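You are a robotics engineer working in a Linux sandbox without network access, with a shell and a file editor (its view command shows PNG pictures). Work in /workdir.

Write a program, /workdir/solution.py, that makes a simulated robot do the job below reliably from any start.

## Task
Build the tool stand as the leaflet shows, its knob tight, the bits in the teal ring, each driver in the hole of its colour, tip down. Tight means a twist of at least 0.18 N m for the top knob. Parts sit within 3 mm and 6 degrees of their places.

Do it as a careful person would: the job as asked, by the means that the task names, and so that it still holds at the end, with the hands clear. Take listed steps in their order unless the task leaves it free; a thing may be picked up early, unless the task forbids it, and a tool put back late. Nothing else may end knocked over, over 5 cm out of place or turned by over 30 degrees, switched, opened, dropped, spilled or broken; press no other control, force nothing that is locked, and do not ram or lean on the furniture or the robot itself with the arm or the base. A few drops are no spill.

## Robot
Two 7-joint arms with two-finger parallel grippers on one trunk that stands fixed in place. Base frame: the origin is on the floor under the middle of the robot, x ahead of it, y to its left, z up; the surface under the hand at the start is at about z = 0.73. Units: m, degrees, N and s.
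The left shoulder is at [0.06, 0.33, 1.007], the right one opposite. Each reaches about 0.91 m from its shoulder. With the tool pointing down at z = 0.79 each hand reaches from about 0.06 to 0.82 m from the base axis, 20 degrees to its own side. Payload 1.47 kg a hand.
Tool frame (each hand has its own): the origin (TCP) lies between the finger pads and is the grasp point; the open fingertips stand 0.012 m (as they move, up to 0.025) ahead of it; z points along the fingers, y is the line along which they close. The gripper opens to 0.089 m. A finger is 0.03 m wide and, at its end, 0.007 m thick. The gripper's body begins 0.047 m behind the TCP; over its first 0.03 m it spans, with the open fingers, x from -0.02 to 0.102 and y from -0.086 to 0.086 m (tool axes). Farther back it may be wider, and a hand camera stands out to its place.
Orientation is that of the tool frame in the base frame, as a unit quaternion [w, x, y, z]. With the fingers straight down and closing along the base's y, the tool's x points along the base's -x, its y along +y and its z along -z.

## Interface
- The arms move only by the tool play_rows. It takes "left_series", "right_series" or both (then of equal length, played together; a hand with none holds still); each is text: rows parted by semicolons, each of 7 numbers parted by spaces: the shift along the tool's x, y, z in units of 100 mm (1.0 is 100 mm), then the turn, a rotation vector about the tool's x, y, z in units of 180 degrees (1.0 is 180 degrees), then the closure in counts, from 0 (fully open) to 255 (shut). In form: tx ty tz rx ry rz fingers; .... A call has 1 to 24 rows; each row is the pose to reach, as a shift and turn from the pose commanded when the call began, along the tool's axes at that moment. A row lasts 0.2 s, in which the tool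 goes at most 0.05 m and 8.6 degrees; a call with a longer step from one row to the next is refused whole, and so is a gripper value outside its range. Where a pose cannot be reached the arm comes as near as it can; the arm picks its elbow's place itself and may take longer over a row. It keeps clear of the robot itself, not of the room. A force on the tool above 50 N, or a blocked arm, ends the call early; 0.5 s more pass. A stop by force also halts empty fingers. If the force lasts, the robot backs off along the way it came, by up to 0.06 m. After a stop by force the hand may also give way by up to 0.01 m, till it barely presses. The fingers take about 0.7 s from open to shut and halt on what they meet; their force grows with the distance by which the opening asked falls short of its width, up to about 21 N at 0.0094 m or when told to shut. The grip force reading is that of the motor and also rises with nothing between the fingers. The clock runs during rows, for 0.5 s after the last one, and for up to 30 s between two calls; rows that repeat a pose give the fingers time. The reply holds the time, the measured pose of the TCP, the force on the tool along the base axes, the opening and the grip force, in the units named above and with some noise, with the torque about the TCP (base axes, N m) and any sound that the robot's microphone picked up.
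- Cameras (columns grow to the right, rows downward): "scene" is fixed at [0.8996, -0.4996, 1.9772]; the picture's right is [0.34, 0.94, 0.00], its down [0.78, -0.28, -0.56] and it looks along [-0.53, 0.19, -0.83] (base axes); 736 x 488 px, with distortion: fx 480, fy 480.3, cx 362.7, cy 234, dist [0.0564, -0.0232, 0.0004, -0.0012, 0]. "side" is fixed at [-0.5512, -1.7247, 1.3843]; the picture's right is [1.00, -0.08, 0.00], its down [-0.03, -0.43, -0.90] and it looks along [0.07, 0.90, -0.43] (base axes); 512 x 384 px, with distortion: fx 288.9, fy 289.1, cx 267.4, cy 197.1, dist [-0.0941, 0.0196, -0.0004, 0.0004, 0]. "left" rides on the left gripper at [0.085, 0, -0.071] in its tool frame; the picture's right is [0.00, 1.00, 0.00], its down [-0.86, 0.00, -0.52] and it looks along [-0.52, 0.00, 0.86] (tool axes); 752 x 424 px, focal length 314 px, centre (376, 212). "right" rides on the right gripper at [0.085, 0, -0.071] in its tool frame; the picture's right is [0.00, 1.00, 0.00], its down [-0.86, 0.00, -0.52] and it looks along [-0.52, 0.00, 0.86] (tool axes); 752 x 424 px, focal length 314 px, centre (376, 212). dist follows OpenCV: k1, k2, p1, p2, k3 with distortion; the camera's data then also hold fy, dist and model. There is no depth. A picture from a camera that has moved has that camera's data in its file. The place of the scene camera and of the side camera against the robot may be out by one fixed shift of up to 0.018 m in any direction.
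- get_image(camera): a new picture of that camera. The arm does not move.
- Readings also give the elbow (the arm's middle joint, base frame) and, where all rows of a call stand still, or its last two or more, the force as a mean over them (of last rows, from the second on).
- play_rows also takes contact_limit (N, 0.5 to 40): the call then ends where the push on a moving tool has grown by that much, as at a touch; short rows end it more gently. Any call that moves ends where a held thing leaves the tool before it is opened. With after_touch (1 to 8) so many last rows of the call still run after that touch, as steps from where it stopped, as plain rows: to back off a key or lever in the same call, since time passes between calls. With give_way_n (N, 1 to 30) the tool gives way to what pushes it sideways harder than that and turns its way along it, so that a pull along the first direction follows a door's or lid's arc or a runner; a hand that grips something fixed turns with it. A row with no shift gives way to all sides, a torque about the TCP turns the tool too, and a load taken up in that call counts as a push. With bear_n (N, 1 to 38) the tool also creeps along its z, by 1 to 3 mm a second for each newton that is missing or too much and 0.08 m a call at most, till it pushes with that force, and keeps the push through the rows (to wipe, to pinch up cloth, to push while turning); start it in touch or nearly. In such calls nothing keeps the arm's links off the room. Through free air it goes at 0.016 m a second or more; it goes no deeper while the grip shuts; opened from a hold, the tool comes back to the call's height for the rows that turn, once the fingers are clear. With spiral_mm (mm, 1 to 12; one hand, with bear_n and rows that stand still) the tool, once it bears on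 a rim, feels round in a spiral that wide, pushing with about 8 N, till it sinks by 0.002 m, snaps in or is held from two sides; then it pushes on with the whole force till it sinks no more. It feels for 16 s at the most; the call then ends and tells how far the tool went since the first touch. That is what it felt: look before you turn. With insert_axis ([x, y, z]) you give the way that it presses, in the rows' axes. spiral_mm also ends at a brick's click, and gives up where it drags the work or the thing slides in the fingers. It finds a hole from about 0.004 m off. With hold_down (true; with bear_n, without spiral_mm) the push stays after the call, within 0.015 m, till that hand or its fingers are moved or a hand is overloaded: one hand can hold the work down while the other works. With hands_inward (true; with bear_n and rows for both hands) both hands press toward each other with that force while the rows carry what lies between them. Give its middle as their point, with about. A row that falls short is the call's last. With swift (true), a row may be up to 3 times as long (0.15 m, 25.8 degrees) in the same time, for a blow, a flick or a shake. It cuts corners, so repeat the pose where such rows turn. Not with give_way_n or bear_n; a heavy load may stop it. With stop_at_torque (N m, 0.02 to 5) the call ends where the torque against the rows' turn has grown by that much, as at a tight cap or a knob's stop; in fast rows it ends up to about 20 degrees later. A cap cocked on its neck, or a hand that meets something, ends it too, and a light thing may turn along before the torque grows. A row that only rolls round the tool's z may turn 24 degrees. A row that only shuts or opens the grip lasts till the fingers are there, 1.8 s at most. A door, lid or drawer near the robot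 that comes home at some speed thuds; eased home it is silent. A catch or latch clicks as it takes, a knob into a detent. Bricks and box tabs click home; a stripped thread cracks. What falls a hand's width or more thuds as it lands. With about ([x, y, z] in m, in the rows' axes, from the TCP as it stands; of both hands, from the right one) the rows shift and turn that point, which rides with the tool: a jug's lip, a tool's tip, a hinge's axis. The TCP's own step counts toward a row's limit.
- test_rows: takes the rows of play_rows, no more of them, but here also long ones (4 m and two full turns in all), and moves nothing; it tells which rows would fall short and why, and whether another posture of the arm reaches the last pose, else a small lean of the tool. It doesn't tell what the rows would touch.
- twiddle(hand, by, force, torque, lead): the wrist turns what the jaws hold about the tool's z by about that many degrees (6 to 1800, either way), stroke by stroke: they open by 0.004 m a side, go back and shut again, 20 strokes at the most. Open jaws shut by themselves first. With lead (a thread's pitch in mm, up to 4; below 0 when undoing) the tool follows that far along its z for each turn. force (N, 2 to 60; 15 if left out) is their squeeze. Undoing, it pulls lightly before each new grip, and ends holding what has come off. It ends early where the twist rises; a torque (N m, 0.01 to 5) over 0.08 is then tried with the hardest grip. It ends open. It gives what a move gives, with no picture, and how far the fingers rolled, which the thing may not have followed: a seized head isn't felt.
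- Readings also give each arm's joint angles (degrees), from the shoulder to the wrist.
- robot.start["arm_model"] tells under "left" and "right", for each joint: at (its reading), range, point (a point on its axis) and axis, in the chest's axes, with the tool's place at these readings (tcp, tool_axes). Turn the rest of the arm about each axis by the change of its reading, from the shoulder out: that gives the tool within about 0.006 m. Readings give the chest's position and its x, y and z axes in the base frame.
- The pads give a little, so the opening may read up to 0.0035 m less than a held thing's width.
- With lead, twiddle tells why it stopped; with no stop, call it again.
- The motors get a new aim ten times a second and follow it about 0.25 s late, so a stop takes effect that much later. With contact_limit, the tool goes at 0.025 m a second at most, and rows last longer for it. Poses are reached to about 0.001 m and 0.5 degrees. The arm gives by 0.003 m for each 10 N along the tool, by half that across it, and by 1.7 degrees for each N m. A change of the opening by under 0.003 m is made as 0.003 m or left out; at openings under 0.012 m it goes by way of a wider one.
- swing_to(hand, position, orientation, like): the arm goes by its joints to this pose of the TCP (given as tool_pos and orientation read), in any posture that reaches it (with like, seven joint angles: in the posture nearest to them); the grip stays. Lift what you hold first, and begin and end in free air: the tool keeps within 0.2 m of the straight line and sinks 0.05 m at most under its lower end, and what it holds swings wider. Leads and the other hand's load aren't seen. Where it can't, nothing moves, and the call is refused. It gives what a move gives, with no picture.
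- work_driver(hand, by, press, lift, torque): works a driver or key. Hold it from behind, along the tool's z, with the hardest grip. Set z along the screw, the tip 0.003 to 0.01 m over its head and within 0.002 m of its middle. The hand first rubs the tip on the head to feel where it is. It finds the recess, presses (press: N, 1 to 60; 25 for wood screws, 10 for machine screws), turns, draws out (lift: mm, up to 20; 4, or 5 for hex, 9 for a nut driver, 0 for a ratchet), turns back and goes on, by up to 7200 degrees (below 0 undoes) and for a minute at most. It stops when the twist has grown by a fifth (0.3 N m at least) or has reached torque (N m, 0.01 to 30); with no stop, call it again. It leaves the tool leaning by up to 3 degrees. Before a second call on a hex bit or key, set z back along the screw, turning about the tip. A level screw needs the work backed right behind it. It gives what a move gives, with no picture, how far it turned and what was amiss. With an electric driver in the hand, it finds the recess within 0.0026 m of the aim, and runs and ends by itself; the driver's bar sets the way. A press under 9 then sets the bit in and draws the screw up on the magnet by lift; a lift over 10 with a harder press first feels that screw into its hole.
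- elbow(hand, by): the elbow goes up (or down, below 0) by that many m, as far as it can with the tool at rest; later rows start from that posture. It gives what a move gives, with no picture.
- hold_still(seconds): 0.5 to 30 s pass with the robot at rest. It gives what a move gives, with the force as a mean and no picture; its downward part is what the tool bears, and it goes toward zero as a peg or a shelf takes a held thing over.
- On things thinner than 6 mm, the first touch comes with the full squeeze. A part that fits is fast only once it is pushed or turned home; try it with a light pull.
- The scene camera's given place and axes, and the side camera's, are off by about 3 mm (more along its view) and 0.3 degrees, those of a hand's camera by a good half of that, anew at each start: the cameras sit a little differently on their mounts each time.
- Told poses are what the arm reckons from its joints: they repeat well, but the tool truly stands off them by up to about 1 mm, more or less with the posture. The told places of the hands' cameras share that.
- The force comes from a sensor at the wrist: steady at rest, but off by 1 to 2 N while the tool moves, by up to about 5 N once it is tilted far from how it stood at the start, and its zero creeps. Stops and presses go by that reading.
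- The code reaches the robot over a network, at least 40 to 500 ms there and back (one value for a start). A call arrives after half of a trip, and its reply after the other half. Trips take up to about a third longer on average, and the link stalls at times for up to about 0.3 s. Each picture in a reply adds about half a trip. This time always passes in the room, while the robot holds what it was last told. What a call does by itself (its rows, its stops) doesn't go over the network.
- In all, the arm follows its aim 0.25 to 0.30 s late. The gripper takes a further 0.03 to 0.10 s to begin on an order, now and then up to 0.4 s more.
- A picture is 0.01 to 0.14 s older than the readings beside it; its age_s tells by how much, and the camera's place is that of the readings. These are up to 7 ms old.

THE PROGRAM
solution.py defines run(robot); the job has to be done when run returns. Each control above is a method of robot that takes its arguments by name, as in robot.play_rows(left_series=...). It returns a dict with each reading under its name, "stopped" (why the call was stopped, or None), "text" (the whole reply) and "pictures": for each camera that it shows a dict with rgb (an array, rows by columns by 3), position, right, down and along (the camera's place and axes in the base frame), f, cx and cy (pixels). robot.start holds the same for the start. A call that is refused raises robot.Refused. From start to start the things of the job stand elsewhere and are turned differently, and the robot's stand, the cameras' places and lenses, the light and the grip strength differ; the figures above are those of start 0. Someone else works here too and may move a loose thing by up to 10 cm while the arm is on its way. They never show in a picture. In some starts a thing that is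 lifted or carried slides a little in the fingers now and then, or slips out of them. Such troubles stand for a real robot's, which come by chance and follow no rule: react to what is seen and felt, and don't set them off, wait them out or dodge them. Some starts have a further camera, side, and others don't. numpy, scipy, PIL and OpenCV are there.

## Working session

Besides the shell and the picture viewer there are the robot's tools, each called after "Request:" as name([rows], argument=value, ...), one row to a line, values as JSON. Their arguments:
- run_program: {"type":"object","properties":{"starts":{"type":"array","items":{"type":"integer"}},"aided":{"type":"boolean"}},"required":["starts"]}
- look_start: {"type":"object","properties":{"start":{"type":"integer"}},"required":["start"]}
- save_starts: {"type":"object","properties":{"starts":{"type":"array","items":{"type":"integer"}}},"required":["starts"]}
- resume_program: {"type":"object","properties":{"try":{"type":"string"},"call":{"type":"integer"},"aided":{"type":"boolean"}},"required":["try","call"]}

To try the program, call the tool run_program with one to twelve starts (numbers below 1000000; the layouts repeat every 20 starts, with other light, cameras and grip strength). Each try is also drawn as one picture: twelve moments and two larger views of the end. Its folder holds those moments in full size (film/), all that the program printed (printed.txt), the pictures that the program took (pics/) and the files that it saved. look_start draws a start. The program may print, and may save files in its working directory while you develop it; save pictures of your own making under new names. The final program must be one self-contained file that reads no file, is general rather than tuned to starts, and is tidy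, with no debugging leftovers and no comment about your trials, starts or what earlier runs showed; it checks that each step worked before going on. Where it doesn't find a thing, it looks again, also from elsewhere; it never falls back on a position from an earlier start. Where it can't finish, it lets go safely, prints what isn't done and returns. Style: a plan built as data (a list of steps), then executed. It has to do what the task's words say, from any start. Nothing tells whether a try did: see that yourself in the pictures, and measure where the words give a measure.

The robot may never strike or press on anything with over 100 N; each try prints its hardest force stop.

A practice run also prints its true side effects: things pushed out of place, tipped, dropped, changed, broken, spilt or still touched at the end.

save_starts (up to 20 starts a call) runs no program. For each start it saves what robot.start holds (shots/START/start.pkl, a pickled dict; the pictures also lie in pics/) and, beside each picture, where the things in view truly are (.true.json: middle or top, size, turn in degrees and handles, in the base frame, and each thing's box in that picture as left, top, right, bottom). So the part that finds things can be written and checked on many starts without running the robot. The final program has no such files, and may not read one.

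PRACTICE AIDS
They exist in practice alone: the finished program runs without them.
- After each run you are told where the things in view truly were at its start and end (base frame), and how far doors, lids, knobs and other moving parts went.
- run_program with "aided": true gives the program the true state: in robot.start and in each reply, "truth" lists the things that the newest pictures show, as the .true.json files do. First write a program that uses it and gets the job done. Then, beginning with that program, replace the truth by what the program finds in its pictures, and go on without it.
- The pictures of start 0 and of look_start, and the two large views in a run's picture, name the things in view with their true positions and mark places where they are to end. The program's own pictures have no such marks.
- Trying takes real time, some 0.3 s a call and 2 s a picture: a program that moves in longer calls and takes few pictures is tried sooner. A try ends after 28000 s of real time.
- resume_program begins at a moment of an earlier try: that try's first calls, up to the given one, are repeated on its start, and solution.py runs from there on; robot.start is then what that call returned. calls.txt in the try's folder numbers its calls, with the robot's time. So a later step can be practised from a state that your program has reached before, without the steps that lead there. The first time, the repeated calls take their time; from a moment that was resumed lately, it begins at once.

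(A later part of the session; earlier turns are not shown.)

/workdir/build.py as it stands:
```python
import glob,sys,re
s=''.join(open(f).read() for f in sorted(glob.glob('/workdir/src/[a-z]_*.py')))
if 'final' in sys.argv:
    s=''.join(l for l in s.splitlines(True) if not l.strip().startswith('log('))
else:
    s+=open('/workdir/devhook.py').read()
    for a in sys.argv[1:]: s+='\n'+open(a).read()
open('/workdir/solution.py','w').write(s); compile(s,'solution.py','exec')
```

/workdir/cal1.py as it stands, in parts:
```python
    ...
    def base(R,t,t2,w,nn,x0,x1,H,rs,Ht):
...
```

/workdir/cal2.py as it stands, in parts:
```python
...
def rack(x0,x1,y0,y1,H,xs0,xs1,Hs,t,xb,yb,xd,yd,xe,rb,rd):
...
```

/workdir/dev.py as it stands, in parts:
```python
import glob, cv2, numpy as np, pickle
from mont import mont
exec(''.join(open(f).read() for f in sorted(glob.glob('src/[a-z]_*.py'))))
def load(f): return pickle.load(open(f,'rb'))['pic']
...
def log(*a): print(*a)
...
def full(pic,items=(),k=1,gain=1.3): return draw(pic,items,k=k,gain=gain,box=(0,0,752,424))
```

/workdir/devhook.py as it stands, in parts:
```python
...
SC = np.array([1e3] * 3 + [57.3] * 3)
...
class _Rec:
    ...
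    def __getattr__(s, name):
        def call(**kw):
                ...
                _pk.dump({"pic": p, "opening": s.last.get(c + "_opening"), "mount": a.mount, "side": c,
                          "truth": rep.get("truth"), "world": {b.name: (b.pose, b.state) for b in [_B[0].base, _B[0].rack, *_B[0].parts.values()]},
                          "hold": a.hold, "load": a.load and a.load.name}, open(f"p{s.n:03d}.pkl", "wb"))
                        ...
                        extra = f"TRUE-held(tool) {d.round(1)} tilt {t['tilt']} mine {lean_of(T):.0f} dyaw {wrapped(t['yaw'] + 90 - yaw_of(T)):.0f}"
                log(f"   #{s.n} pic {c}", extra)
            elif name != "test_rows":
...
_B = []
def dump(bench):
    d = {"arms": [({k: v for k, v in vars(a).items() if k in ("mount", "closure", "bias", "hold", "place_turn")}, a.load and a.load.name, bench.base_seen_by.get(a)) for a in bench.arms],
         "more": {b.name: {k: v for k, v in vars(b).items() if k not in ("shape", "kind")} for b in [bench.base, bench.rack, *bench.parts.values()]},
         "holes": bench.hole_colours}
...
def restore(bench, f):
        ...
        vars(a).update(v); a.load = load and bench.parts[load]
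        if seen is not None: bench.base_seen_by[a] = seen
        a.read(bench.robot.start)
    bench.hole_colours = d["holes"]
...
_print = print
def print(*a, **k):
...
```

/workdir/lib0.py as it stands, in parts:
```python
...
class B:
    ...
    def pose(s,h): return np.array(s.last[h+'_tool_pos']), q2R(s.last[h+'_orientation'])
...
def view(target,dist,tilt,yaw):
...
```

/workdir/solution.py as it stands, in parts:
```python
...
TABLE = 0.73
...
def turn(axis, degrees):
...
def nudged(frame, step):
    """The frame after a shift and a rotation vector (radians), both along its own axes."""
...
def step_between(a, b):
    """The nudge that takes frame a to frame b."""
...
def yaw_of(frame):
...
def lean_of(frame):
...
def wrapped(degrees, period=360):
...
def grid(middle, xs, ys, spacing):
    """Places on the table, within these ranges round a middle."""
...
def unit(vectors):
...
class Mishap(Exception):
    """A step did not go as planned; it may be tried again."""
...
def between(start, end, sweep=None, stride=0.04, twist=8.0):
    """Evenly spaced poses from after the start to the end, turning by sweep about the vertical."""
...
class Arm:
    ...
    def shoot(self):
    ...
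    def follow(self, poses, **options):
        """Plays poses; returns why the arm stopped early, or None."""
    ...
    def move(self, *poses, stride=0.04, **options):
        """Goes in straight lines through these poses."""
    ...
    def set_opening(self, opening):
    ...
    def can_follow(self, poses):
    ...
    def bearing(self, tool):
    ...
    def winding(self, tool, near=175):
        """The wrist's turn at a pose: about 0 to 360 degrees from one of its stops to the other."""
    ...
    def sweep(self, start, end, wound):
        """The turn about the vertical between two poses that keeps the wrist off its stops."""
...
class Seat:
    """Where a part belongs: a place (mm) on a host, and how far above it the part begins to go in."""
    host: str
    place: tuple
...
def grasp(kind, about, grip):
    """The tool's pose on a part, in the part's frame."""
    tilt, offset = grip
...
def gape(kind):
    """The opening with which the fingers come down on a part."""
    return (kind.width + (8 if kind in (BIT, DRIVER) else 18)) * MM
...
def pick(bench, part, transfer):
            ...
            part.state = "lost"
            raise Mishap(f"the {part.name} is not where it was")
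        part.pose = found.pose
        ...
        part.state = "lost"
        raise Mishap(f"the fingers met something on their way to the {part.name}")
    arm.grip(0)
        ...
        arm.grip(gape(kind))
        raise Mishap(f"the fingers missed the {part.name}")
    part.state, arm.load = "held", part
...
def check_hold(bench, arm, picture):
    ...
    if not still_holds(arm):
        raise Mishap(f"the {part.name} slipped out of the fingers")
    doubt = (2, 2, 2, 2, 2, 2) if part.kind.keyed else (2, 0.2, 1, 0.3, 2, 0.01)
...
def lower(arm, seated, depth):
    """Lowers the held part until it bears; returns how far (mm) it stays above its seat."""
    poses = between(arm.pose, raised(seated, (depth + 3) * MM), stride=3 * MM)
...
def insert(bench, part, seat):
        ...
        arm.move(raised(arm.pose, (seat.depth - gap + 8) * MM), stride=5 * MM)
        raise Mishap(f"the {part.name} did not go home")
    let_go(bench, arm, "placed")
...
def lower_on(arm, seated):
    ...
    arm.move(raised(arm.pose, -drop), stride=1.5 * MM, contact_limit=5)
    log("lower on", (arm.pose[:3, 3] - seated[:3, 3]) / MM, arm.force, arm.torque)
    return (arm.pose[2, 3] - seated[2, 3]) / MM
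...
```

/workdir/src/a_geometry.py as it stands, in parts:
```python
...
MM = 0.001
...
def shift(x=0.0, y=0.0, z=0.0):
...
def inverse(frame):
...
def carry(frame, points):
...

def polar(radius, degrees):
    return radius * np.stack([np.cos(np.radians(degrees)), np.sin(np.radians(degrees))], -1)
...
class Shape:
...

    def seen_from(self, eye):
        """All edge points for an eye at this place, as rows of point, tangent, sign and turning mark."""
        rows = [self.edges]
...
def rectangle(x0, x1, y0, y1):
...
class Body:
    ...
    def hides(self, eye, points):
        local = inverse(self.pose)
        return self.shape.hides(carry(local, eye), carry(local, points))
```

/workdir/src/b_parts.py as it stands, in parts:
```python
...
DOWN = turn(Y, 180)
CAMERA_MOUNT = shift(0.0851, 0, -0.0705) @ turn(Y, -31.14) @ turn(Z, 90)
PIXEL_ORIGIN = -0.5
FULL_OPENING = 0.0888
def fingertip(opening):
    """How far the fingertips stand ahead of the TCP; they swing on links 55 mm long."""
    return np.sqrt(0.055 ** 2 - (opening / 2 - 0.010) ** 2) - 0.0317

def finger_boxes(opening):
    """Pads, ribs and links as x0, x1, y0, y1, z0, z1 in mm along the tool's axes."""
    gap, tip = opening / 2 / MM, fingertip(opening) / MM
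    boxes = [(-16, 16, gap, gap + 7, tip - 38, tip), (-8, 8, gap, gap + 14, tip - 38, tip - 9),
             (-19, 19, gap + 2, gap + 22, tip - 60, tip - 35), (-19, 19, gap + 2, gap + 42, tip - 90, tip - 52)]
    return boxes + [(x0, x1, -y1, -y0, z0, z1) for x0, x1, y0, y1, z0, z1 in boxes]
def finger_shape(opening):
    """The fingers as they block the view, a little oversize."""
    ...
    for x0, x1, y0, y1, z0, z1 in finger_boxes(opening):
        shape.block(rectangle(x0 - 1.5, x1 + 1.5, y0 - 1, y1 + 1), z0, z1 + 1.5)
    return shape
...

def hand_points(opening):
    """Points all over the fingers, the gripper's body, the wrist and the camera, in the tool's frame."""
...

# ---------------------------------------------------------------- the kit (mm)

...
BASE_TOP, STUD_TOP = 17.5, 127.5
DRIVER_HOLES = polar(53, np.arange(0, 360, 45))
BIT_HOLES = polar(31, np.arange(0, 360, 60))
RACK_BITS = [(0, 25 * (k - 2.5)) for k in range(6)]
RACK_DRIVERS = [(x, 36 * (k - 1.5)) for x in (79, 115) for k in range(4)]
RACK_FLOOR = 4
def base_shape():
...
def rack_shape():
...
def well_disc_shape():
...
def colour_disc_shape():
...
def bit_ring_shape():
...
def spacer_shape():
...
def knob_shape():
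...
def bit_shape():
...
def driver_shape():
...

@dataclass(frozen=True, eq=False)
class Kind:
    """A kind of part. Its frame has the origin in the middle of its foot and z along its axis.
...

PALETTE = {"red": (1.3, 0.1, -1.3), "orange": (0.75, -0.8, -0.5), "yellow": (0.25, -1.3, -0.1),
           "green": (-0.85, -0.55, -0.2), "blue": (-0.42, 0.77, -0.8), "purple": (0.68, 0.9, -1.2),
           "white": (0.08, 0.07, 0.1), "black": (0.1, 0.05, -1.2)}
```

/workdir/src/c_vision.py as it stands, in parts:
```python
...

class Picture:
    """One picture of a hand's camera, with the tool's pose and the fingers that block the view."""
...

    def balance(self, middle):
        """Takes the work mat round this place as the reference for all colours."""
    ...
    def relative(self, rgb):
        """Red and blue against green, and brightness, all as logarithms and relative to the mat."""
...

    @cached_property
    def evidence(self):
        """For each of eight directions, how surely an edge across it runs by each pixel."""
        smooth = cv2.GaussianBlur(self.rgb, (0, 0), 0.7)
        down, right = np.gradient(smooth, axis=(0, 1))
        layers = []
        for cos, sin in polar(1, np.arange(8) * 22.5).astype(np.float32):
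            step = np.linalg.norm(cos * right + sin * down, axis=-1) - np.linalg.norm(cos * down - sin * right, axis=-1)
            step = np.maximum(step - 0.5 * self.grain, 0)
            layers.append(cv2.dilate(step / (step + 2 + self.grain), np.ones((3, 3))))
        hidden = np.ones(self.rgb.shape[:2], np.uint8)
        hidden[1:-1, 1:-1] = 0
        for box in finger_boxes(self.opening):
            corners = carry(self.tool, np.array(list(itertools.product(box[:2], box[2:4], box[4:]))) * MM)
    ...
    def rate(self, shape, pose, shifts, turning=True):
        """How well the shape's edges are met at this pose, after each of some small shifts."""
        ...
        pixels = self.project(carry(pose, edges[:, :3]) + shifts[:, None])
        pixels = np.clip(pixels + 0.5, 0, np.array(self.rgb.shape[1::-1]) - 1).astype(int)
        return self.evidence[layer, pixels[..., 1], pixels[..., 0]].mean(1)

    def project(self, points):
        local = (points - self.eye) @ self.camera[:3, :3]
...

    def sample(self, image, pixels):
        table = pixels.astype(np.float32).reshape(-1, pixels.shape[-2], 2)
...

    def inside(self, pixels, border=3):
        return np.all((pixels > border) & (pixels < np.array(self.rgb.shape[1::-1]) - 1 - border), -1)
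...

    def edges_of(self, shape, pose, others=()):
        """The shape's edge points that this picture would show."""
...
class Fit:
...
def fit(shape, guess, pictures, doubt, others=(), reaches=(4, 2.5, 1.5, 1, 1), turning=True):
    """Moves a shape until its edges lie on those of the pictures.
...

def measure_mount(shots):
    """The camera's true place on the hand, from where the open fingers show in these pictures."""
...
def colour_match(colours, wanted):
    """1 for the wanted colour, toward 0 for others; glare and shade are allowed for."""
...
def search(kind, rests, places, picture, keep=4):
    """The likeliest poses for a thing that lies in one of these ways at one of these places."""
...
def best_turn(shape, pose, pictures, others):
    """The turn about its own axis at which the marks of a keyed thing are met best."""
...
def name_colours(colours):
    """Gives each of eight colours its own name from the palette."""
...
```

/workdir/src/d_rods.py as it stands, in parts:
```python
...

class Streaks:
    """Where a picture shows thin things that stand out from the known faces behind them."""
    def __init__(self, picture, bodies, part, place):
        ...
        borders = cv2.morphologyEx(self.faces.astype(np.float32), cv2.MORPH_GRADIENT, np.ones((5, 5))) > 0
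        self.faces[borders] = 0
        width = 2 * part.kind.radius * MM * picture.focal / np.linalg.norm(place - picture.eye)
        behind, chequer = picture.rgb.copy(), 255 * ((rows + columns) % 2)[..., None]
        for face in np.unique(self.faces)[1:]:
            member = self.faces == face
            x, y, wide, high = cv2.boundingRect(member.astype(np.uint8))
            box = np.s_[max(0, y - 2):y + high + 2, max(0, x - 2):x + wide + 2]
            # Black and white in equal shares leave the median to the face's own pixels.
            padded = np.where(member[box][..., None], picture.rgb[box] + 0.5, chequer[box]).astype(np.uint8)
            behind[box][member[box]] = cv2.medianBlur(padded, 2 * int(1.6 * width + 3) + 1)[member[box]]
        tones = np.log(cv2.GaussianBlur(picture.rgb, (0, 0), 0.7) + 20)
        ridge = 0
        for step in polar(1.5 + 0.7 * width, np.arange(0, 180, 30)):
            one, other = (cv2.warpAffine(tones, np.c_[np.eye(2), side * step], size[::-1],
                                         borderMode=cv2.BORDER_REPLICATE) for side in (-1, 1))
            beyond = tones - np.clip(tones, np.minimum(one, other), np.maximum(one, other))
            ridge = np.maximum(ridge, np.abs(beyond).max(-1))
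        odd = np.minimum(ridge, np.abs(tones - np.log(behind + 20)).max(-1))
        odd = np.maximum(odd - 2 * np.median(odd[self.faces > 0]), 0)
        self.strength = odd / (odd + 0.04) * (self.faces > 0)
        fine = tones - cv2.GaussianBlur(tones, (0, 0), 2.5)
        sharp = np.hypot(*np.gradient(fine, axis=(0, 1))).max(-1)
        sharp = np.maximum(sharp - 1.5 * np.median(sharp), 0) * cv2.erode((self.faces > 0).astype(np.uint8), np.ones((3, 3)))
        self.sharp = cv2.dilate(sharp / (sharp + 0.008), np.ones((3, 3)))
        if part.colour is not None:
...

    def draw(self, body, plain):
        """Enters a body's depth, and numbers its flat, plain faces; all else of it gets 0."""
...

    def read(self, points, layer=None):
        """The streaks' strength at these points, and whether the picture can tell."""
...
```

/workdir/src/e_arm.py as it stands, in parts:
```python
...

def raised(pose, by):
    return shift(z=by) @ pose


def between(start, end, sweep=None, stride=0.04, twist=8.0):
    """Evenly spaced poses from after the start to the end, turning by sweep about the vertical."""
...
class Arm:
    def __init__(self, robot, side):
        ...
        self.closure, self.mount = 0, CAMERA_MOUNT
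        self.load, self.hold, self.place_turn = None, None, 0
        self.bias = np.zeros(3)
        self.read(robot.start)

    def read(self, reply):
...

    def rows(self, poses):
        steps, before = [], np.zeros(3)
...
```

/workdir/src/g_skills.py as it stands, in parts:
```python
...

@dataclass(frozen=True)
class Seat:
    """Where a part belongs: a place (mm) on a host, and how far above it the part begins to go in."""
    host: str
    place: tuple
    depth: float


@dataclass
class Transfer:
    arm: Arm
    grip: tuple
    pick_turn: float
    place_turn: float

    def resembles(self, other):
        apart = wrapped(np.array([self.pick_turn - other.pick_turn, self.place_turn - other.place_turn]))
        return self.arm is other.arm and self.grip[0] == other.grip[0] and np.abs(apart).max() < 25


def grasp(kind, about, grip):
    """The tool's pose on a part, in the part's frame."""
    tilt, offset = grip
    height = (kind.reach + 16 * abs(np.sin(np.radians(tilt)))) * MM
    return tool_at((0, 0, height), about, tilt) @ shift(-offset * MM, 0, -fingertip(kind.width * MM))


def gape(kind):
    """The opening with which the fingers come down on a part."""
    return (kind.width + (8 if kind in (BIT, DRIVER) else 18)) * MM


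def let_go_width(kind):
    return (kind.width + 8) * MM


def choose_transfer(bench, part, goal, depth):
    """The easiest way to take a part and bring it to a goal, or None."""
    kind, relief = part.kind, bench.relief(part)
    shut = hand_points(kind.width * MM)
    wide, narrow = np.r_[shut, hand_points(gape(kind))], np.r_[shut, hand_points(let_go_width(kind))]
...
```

View /workdir/v/a.png

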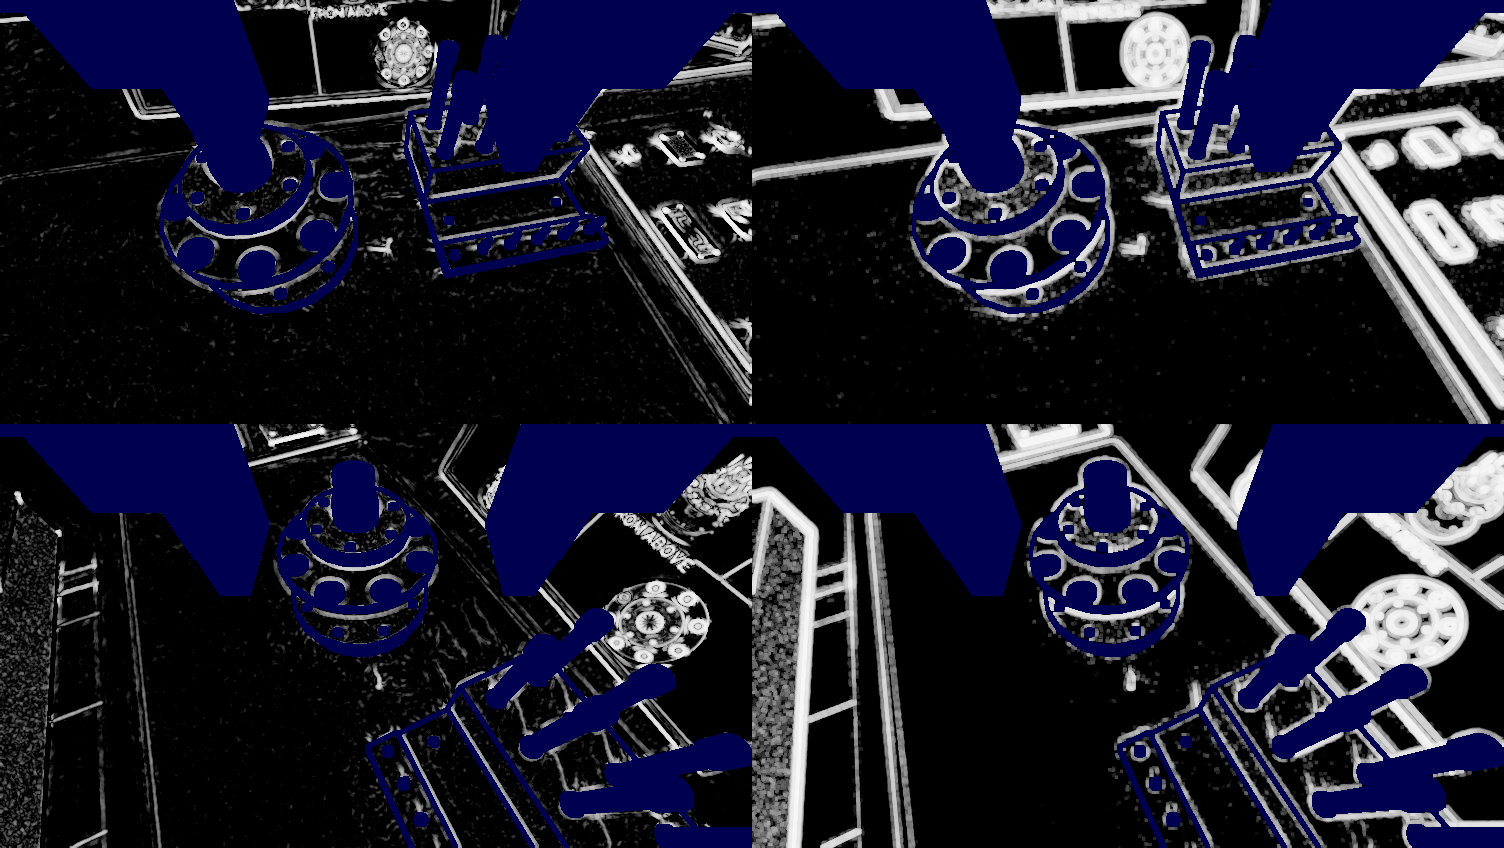

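```bash
cd /workdir && cp -r src v/src_ctx3_a && python3 - <<'E'
p='/workdir/src/a_geometry.py'; s=open(p).read()
s=s.replace('''        return self.shape.hides(carry(local, eye), carry(local, points))
''','''        return self.shape.hides(carry(local, eye), carry(local, points))


class Group:
    """Bodies that keep their places in a common frame; it can be fitted like one shape."""

    def __init__(self, bodies, frame):
        self.members = [Body(body.shape, inverse(frame) @ body.pose) for body in bodies]

    def seen_from(self, eye):
        rows = []
        for member in self.members:
            edges = member.shape.seen_from(carry(inverse(member.pose), eye))
            rows.append(np.c_[carry(member.pose, edges[:, :3]), edges[:, 3:6] @ member.pose[:3, :3].T, edges[:, 6:]])
        return np.concatenate(rows)

    def hides(self, eye, points):
        return np.any([member.hides(eye, points) for member in self.members], 0)
''')
s=s.replace('''    def seen_from(self, eye):
        """All edge''','''    @cached_property
    def points(self):
        """Points in and on the solids, for checking that there is room for the shape."""
        points = []
        for corners in self.corners:
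            bottom, top, middle = corners[0::2], corners[1::2], corners.mean(0) * (1, 1, 0)
            for share in np.linspace(0, 1, 2 + int((top - bottom)[0, 2] / 0.008)):
                layer = bottom + share * (top - bottom)
                points += [middle + (layer - middle) * (scale, scale, 1) for scale in (1, 0.7, 0.35)]
        return np.concatenate(points)

    def seen_from(self, eye):
        """All edge''',1)
s=s.replace('''def polar(radius''','''def raised(pose, by):
    return shift(z=by) @ pose


def polar(radius''')
open(p,'w').write(s)

p='/workdir/src/b_parts.py'; s=open(p).read()
s=s.replace("- 0.0317","- 0.03")
s=s.replace('''    boxes = [(-16, 16, gap, gap + 7, tip - 38, tip), (-8, 8, gap, gap + 14, tip - 38, tip - 9),
             (-19, 19, gap + 2, gap + 22, tip - 60, tip - 35), (-19, 19, gap + 2, gap + 42, tip - 90, tip - 52)]''','''    boxes = [(-15.5, 15.5, gap, gap + 7, tip - 40, tip), (-8, 8, gap, gap + 14, tip - 40, tip - 10.5),
             (-19, 19, gap + 2, gap + 22, tip - 62, tip - 36.5), (-19, 19, gap + 2, gap + 42, tip - 92, tip - 53.5)]''')
s=s.replace("rectangle(x0 - 1.5, x1 + 1.5, y0 - 1, y1 + 1), z0, z1 + 1.5)","rectangle(x0 - 2, x1 + 2, y0 - 1, y1 + 1), z0, z1)")
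a=s.index('def hand_points'); b=s.index('# ---------------------------------------------------------------- the kit')
s=s[:a]+'''def hand_boxes(opening):
    """The fingers, the gripper's body, the wrist, the camera and its bracket."""
    return finger_boxes(opening) + [(-20, 20, -45, 45, -77, -47), (-40, 40, -45, 45, -200, -80),
                                    (62, 108, -24, 24, -95, -52), (20, 70, -12, 12, -125, -85)]


def hand_points(opening):
    """Points all over the hand, in the tool's frame."""
    points = []
    for box in hand_boxes(opening):
        spacing = 6 if box[5] > -40 else 10
        axes = [np.linspace(a, b, 1 + int(np.ceil((b - a) / spacing))) for a, b in zip(box[::2], box[1::2])]
        lattice = np.stack(np.meshgrid(*axes), -1).reshape(-1, 3)
        points.append(lattice[np.any((lattice == box[::2]) | (lattice == box[1::2]), 1)])
    return np.concatenate(points) * MM


def distance_from_hand(opening, points):
    """How near these points of the tool's frame come to the hand."""
    boxes = np.array(hand_boxes(opening))[:, None] * MM
    outside = np.maximum(np.maximum(boxes[..., ::2] - points, points - boxes[..., 1::2]), 0)
    return np.linalg.norm(outside, axis=-1).min()


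'''+s[b:]
a=s.index('@dataclass(frozen=True, eq=False)\nclass Kind'); b=s.index('PALETTE =')
s=s[:a]+'''@dataclass(frozen=True)
class Grip:
    """A way to hold a part: the point of its axis at this height lies between the pads, this far off their
    middle and this deep behind their tips, and the tool is tilted against the axis by so many degrees."""
    height: float
    tilt: float = 0
    offset: float = 0
    depth: float = 0
    cost: float = 0


def from_above(reach, tilts=(0, -15), offsets=(0,)):
    """Grips in which the fingers come down over a part's top, their lowest corner to this height."""
    return [Grip(reach + (15.5 - np.sign(tilt) * -offset) * abs(np.sin(np.radians(tilt))), tilt, offset,
                 cost=abs(tilt) / 10 + (offset / 9) ** 2) for tilt in tilts for offset in offsets]


def from_aside(heights, depths, leans):
    """Grips across a lying rod, square on with the pads' tips or aslant with their lower corner."""
    return [Grip(height, side * (90 + lean), side * np.sign(lean) * (15 - depth), depth, abs(lean) / 10 + 4 / depth)
            for height in heights for depth in depths for lean in leans for side in (-1, 1)]


@dataclass(frozen=True, eq=False)
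class Kind:
    """A kind of part. Its frame has the origin in the middle of its foot and z along its axis.

    width is what the fingers close on. It can be put in place with any of its grips; its odd grips only pick it up.
    stout is the stretch of a rod's axis by which it is found.
    """
    shape: Shape
    colour: tuple
    height: float
    radius: float
    width: float = 0
    grips: list = ()
    odd_grips: list = ()
    keyed: bool = False
    stout: tuple = None


BASE = Kind(base_shape(), (0.1, 0.12, -0.85), STUD_TOP, 58)
RACK = Kind(rack_shape(), (0.09, 0.15, -0.7), 52, 100)
WELL_DISC = Kind(well_disc_shape(), (0.09, 0.13, -0.8), 28, 64, 32, from_above(11, [-27]), from_above(11), keyed=True)
COLOUR_DISC = Kind(colour_disc_shape(), (0.1, 0.11, 0.14), 22, 64, 32, from_above(8.5), keyed=True)
BIT_RING = Kind(bit_ring_shape(), (-0.65, 0.26, 0.0), 22, 39, 32, from_above(12), keyed=True)
SPACER = Kind(spacer_shape(), (0.1, 0.06, 0.4), 30, 16, 32, from_above(16))
KNOB = Kind(knob_shape(), (0.4, -1.0, 0.0), 22, 15, 26, from_above(6.5, [0]))
BIT = Kind(bit_shape(), None, 28, 2.3, 4.5, from_above(11, [0], (-5, 5, -9, 9, -13, 13)),
           from_aside((-8, 9, 26), (1.5, 3), [0]) + from_aside((4, 14), (1.2, 2.5), (-25, 25))
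           + from_above(3, (0, -20, 20), (-13, 13)), stout=(0, 25))
DRIVER = Kind(driver_shape(), None, 122, 5.2, 11.5, from_above(101.5, (0, -15, 15, -30)),
              from_aside((54, 66, 78, 92, 120), (3.5, 7), [0]) + from_aside((46, 60, 74, 88, 116), (3, 6), (-40, -20, 20, 40))
              + from_above(101.5, (30, -45, 45)), stout=(30, 111))

'''+s[b:]
s=s.replace("(15.5 - np.sign(tilt) * -offset)","(15.5 + np.sign(tilt) * offset)")
open(p,'w').write(s)

p='/workdir/src/c_vision.py'; s=open(p).read()
a=s.index('class Picture'); b=s.index('    def balance')
s=s[:a]+'''class View:
    """A hand's camera at a pose of the tool, with the fingers that block its view."""

    def __init__(self, tool, shot, mount, opening):
        self.tool, self.camera, self.opening = tool, tool @ mount, opening
        self.eye = self.camera[:3, 3]
        self.focal, self.centre = shot["f"], np.array([shot["cx"], shot["cy"]]) + PIXEL_ORIGIN
        self.size = np.array(np.shape(shot["rgb"])[1::-1])
        self.blockers = [Body(finger_shape(opening), tool)]

    def project(self, points):
        local = (points - self.eye) @ self.camera[:3, :3]
        return local[..., :2] / np.maximum(local[..., 2:], 1e-3) * self.focal + self.centre

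    def inside(self, pixels, border=3):
        return np.all((pixels > border) & (pixels < self.size - 1 - border), -1)

    def shows(self, points, others=()):
        clear = self.inside(self.project(points))
        for body in [*self.blockers, *others]:
            if clear.any():
                clear[clear] = ~body.hides(self.eye, points[clear])
        return clear


class Picture(View):
    def __init__(self, shot, mount, opening):
        told = shift(*shot["position"])
        told[:3, :3] = Rotation.from_matrix(np.c_[shot["right"], shot["down"], shot["along"]]).as_matrix()
        super().__init__(told @ inverse(CAMERA_MOUNT), shot, mount, opening)
        self.rgb = cv2.GaussianBlur(np.asarray(shot["rgb"], np.float32), (0, 0), 0.7)
        self.grain = max(0.4, float(np.median(np.linalg.norm(np.gradient(self.rgb[::4], axis=1), axis=-1))))
        self.white = np.log(np.median(self.rgb, (0, 1)) + 4)

'''+s[b:]
a=s.index('    def project(self, points):',s.index('class Picture(View)')); b=s.index('    def sample(self')
s=s[:a]+s[b:]
a=s.index('    def inside(self',s.index('class Picture(View)')); b=s.index('    def edges_of')
s=s[:a]+s[b:]
s=s.replace("np.array(self.rgb.shape[1::-1]) - 1).astype(int)","self.size - 1).astype(int)")
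open(p,'w').write(s)

p='/workdir/src/e_arm.py'; s=open(p).read()
s=s.replace('''def raised(pose, by):
    return shift(z=by) @ pose


''','')
s=s.replace("self.load, self.hold, self.place_turn = None, None, 0","self.load, self.hold = None, None")
s=s.replace('''    def rows(self, poses):''','''    def view_at(self, tool):
        return View(tool, self.robot.start["pictures"][self.side], self.mount, FULL_OPENING)

    def outline(self, *openings):
        """Points all over the hand as it is and at these openings, and over its load, in the tool's frame."""
        points = [hand_points(opening) for opening in (self.opening, *openings)]
        return np.concatenate(points + ([carry(self.hold, self.load.shape.points)] if self.load else []))

    def rows(self, poses):''')
s=s.replace('''View(tool, self.robot.start["pictures"][self.side], self''','''View(tool, self.first_shot, self''').replace('''        self.bias = np.zeros(3)
''','''        self.bias = np.zeros(3)
        self.first_shot = robot.start["pictures"][side]
''')
open(p,'w').write(s)
E
python3 - <<'E'
exec(open('/workdir/dev.py').read().replace("'src/","'/workdir/src/").replace("[a-z]_","[a-e]_").replace("from mont import mont",""))
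def grasp(kind, about, grip):
    return tool_at((0, 0, grip.height * MM), about, grip.tilt) @ shift(-grip.offset * MM, 0, grip.depth * MM - fingertip(kind.width * MM))
for g in from_above(11,(0,-20,20),(-13,0,13))+from_aside([4],[1.2],(-25,25)):
    T=grasp(BIT,0,g); c=carry(T,[(x*MM,0,fingertip(.0045)) for x in(-15.5,15.5)])/MM
    print(g.tilt,g.offset,'corners x,z',c[:,[0,2]].round(1).tolist(),'toolz',T[:3,2].round(2))
E
```

```text
0 -13 corners x,z [[2.5, 11.0], [-28.5, 11.0]] toolz [ 0.  0. -1.]
0 0 corners x,z [[15.5, 11.0], [-15.5, 11.0]] toolz [ 0.  0. -1.]
0 13 corners x,z [[28.5, 11.0], [-2.5, 11.0]] toolz [ 0.  0. -1.]
-20 -13 corners x,z [[2.3, 21.6], [-26.8, 11.0]] toolz [ 0.34  0.   -0.94]
-20 0 corners x,z [[14.6, 21.6], [-14.6, 11.0]] toolz [ 0.34  0.   -0.94]
-20 13 corners x,z [[26.8, 21.6], [-2.3, 11.0]] toolz [ 0.34  0.   -0.94]
20 -13 corners x,z [[2.3, 11.0], [-26.8, 21.6]] toolz [-0.34  0.   -0.94]
20 0 corners x,z [[14.6, 11.0], [-14.6, 21.6]] toolz [-0.34  0.   -0.94]
20 13 corners x,z [[26.8, 11.0], [-2.3, 21.6]] toolz [-0.34  0.   -0.94]
-65 13.8 corners x,z [[13.5, 30.0], [0.4, 2.0]] toolz [ 0.91  0.   -0.42]
65 -13.8 corners x,z [[-0.4, 2.0], [-13.5, 30.0]] toolz [-0.91  0.   -0.42]
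-115 -13.8 corners x,z [[0.4, 6.0], [13.5, -22.0]] toolz [0.91 0.   0.42]
115 13.8 corners x,z [[-13.5, -22.0], [-0.4, 6.0]] toolz [-0.91  0.    0.42]
```

```bash
cd /workdir && python3 - <<'E'
p='/workdir/src/b_parts.py'; s=open(p).read()
s=s.replace("side * np.sign(lean) * (15 - depth)","-side * np.sign(lean) * (15.5 - depth)").replace("(1.2, 2.5), (-25, 25)","(1.1, 2.5), (-25, 25)").replace("(3, 6), (-40","(2.5, 6), (-40")
open(p,'w').write(s)

p='/workdir/src/c_vision.py'; s=open(p).read()
s=s.replace('''def measure_mount(''','''def fit_about(frame, bodies, pictures, doubt, others=()):
    """Fits bodies as one, with the doubt along this frame's axes, and from farther off if they are not met at once.

    The result's pose is the change that takes them to where they are seen.
    """
    group = Group(bodies, frame)
    best = fit(group, frame, pictures, doubt, others)
    if best.support < 0.7:
        for axis, sign in itertools.product(np.flatnonzero(np.array(doubt) > 1), (-2, 2)):
            step = np.eye(6)[axis] * sign * doubt[axis] * (MM if axis < 3 else np.pi / 180)
            found = fit(group, nudged(frame, step), pictures, doubt, others)
            if found.support > best.support + 0.08:
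                best = found
    log("  fit", [getattr(b, "name", "") for b in bodies][:1], (step_between(frame, best.pose) * SC).round(1), round(best.support, 2), best.points)
    return Fit(best.pose @ inverse(frame), best.support, best.points)


def measure_mount(''')
open(p,'w').write(s)

p='/workdir/src/d_rods.py'; s=open(p).read()
a=s.index('        self.faces[borders] = 0')
b=s.index('    def draw(self')
s=s[:a]+'''        self.faces[borders] = 0
        width = 2 * part.kind.radius * MM * picture.focal / np.linalg.norm(place - picture.eye)
        tones = np.log(cv2.GaussianBlur(picture.rgb, (0, 0), 0.7) + 20)
        odd = np.minimum(ridges(tones, 1.5 + 0.7 * width), np.abs(tones - np.log(self.backdrop(width) + 20)).max(-1))
        odd = np.maximum(odd - 2 * np.median(odd), 0) * (self.faces > 0)
        sharp = np.hypot(*np.gradient(tones - cv2.GaussianBlur(tones, (0, 0), 2.5), axis=(0, 1))).max(-1)
        sharp = np.maximum(sharp - 1.5 * np.median(sharp), 0) * cv2.erode(np.uint8(self.faces > 0), np.ones((3, 3)))
        self.strength, self.sharp = odd / (odd + 0.04), cv2.dilate(sharp / (sharp + 0.008), np.ones((3, 3)))
        if part.colour is not None:
            self.strength *= colour_match(picture.relative(picture.rgb), PALETTE[part.colour])

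    def backdrop(self, width):
        """The picture without things this thin: a median within each face, since a chequer round it cancels out."""
        backdrop = self.picture.rgb.copy()
        chequer = 255 * (np.indices(self.faces.shape).sum(0) % 2)[..., None]
        for face in np.unique(self.faces)[1:]:
            member = self.faces == face
            x, y, wide, high = cv2.boundingRect(np.uint8(member))
            box = np.s_[max(0, y - 2):y + high + 2, max(0, x - 2):x + wide + 2]
            padded = np.where(member[box][..., None], self.picture.rgb[box] + 0.5, chequer[box]).astype(np.uint8)
            backdrop[box][member[box]] = cv2.medianBlur(padded, 2 * int(1.6 * width + 3) + 1)[member[box]]
        return backdrop

'''+s[b:]
s=s.replace('''class Streaks:''','''def ridges(tones, gap):
    """How much lighter or darker each pixel is than both of two opposite neighbours this far away."""
    height = 0
    for step in polar(gap, np.arange(0, 180, 30)):
        one, other = (cv2.warpAffine(tones, np.c_[np.eye(2), side * step], tones.shape[1::-1],
                                     borderMode=cv2.BORDER_REPLICATE) for side in (-1, 1))
        height = np.maximum(height, np.abs(tones - np.clip(tones, np.minimum(one, other), np.maximum(one, other))).max(-1))
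    return height


class Streaks:''')
a=s.index('    def read(self')
s=s[:a]+'''    def read(self, layer, points):
        """The layer's values at these points, and whether the picture can tell."""
        pixels = self.picture.project(points)
        column, row = np.moveaxis(np.clip(pixels + 0.5, 0, self.picture.size - 1).astype(int), -1, 0)
        ahead = (points - self.picture.eye) @ self.picture.camera[:3, 2]
        tells = self.picture.inside(pixels) & (ahead < self.depth[row, column] + 2 * MM) & (self.faces[row, column] > 0)
        return layer[row, column] * tells, tells

    def merit(self, kind, middles, axes):
        """High where a sharp streak runs along a rod's stout part, with none beside it or beyond its ends."""
        middles, half = middles[:, None], np.ptp(kind.stout) / 2 * MM * axes[:, None]
        toward = middles - self.picture.eye
        across = np.cross(axes[:, None], unit(toward))
        line, aside = middles + np.linspace(-0.95, 0.95, 8)[:, None] * half, kind.radius * MM * unit(across)
        strength, tells = self.read(self.strength, line)
        one, other = (self.read(self.sharp, line + side * aside)[0] for side in (-0.8, 0.8))
        strength = np.sqrt(strength * (one + other + 2 * np.minimum(one, other)) / 4)
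        outside = middles + np.c_[[-1.4, 1.4, -0.5, -0.5, 0.5, 0.5]] * half + np.c_[[0, 0, -2.5, 2.5, -2.5, 2.5]] * aside
        size = (np.linalg.norm(across, axis=-1) + 0.15) * 0.2 / np.linalg.norm(toward, axis=-1)
        return size[:, 0] * ((strength - 0.2 * tells).mean(1) - 0.7 * self.read(self.strength, outside)[0].mean(1))

    def suspects(self, height):
        """Points along the rays through the streaks, from the surface behind them up to this height."""
        found = np.flatnonzero(self.strength > 0.25)
        found = found[::1 + len(found) // 8000]
        depths = self.depth.ravel()[found, None] - np.arange(2 * MM, height, 3 * MM)
        return (self.picture.eye + self.rays.reshape(-1, 1, 3)[found] * depths[..., None]).reshape(-1, 3)


def search_rod(kind, views, ground, allowed):
    """The merit, middle and axis of the likeliest rod that rests on the ground and shows in these views."""
    def merit(middles, axes):
        along = (np.linspace(0, kind.height, 7) - np.mean(kind.stout)) * MM
        points = middles[:, None] + np.r_[along, -along][:, None] * axes[:, None]
        afloat = np.maximum((points[..., 2] - ground(points)).min(1) - (kind.radius + 2) * MM, 0)
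        return sum(view.merit(kind, middles, axes) for view in views) - afloat / 0.01 - 9 * ~allowed(middles)

    points = np.concatenate([view.suspects(0.7 * kind.height * MM + 0.01) for view in views])
    points = points[allowed(points)]
    agreement = sum(strength - 0.2 * tells for strength, tells in (view.read(view.strength, points) for view in views))
    points = points[np.argsort(-agreement)[:20000]]
    points = points[np.sort(np.unique(np.round(points / (1.2 * kind.radius * MM)), axis=0, return_index=True)[1])][:1500]
    rises = np.linspace(0, 1, 100) ** 1.5
    axes = np.c_[polar(np.sqrt(1 - rises[:, None] ** 2), 137.5 * np.arange(100)), rises]
    middles, axes = np.repeat(points, len(axes), 0), np.tile(axes, (len(points), 1))
    merits, found = merit(middles, axes), [(0.0, None, None)]
    length, chance = np.ptp(kind.stout) * MM, np.random.default_rng(0)
    while len(found) < 20 and np.any(merits > 0):
        middle, axis = middles[merits.argmax()], axes[merits.argmax()]
        merits[(np.linalg.norm(middles - middle, axis=1) < length / 2) & (np.abs(axes @ axis) > 0.7)] = 0
        for scale in (1, 0.6, 0.35, 0.2):
            noise = scale * np.r_[np.zeros((1, 7)), chance.normal(size=(300, 7))]
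            tried = (middle + 0.6 * kind.radius * MM * noise[:, :3] + 0.15 * length * noise[:, 3:4] * axis,
                     unit(axis + 0.12 * noise[:, 4:]))
            rated = merit(*tried)
            middle, axis = (values[rated.argmax()] for values in tried)
        found.append((rated.max(), middle, axis))
    return max(found, key=lambda entry: entry[0])


def pose_along(point, axis, height):
    """The pose of a rod with this axis that has this height (mm) at the point; its y axis lies level."""
    pose = shift(*point) @ turn(Z, np.degrees(np.arctan2(axis[1], axis[0])))
    return pose @ turn(Y, np.degrees(np.arccos(np.clip(axis[2], -1, 1)))) @ shift(z=-height * MM)


def fit_rod(kind, middle, axis, pictures, others, ground):
    """Fits a rod near this line, either way round; a bit is also tried flat on the ground and standing on it."""
    stout, ways = np.mean(kind.stout), []
    floor = min(ground(middle), TABLE if ground(middle) > middle[2] + 0.01 else np.inf)
    for way in (axis, -axis):
        ways.append((middle, way, (2, 2, 2, 6, 6, 6), 0))
        if kind is BIT and abs(axis[2]) < 0.4 and middle[2] < floor + 0.007:
            ways.append((np.r_[middle[:2], floor + 2.1 * MM], unit(way * (1, 1, 0)), (2, 2, 0.2, 0.1, 0.1, 6), 0.08))
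    if kind is BIT and abs(axis[2]) > 0.8:
        ways.append((np.r_[middle[:2], floor + stout * MM], Z, (2, 2, 0.2, 0.1, 0.1, 0.1), 0.12))
    results = []
    for point, way, doubt, bonus in ways:
        slides = np.outer(np.linspace(-0.2, 0.2, 41) * kind.height * MM, way) * (abs(way[2]) < 1)
        pose = pose_along(point, way, stout)
        for _ in range(2):
            pose = shift(*slides[sum(picture.rate(kind.shape, pose, slides) for picture in pictures).argmax()]) @ pose
            frame = shift(*carry(pose, (0, 0, stout * MM)))
            found = fit(Group([Body(kind.shape, pose)], frame), frame, pictures, doubt, others)
            pose = found.pose @ inverse(frame) @ pose
        log("   rod", (carry(pose, (0, 0, kind.height / 2 * MM)) / MM).round(1), pose[:3, 2], round(found.support, 2), found.points, bonus)
        results.append((found.support + bonus, Fit(pose_along(pose[:3, 3], pose[:3, 2], 0), found.support, found.points)))
    return max(results, key=lambda entry: entry[0])[1]
'''
open(p,'w').write(s)
E
cat > src/f_bench.py <<'E'


# ---------------------------------------------------------------- the bench and what is on it

LOOSE_PARTS = {"well disc": WELL_DISC, "colour disc": COLOUR_DISC, "teal ring": BIT_RING,
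               "spacer tube": SPACER, "knob": KNOB}
MAT = (-0.205, 0.11), (-0.30, 0.30)
RESTING = (3, 3, 0.5, 0.05, 0.05, 2)
FIXED = (2, 2, 0.5, 0.05, 0.05, 0.3)


@dataclass(eq=False)
class Part(Body):
    """Its state is one of fixed, loose, racked, held, lost, fallen and placed.

    misses holds the places where it seemed to be and was not.
    """
    name: str = ""
    kind: Kind = None
    state: str = "loose"
    slot: np.ndarray = None
    colour: str = None
    misses: list = field(default_factory=list)

    @property
    def middle(self):
        return carry(self.pose, (0, 0, self.kind.height / 2 * MM))


def new_part(name, kind, state="loose", slot=None):
    return Part(kind.shape, None, name, kind, state, slot)


class Relief:
    """The height of everything on the bench; what stays above it can come and go straight up."""
    CELL, CORNER, SIZE = 2 * MM, np.array([0.0, -0.8]), (500, 800)

    def __init__(self, bodies, post, leaflet):
        x, y = (self.CORNER[k] + self.CELL * np.arange(self.SIZE[k]) for k in (0, 1))
        self.heights = np.full(self.SIZE, TABLE, np.float32)
        if post is not None:
            self.heights[:, np.abs(y - post[1]) > 0.40] += 0.035
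            self.heights[:, np.abs(y - post[1]) > 0.52] += 0.07
        self.heights = np.maximum(self.heights, TABLE + np.clip(2 * (x - leaflet), 0, 0.3)[:, None]).astype(np.float32)
        for corners in (carry(body.pose, corners) for body in bodies for corners in body.shape.corners):
            outline = np.round((corners[:, 1::-1] - self.CORNER[::-1]) / self.CELL).astype(np.int32)
            layer = np.zeros(self.SIZE, np.float32)
            cv2.fillConvexPoly(layer, cv2.convexHull(outline), float(corners[:, 2].max()))
            np.maximum(self.heights, layer, out=self.heights)
        self.widened = {}

    def cells(self, points):
        index = np.clip(np.round((points[..., :2] - self.CORNER) / self.CELL).astype(int), 0, np.array(self.SIZE) - 1)
        return index[..., 0], index[..., 1]

    def under(self, points, margin=0.0):
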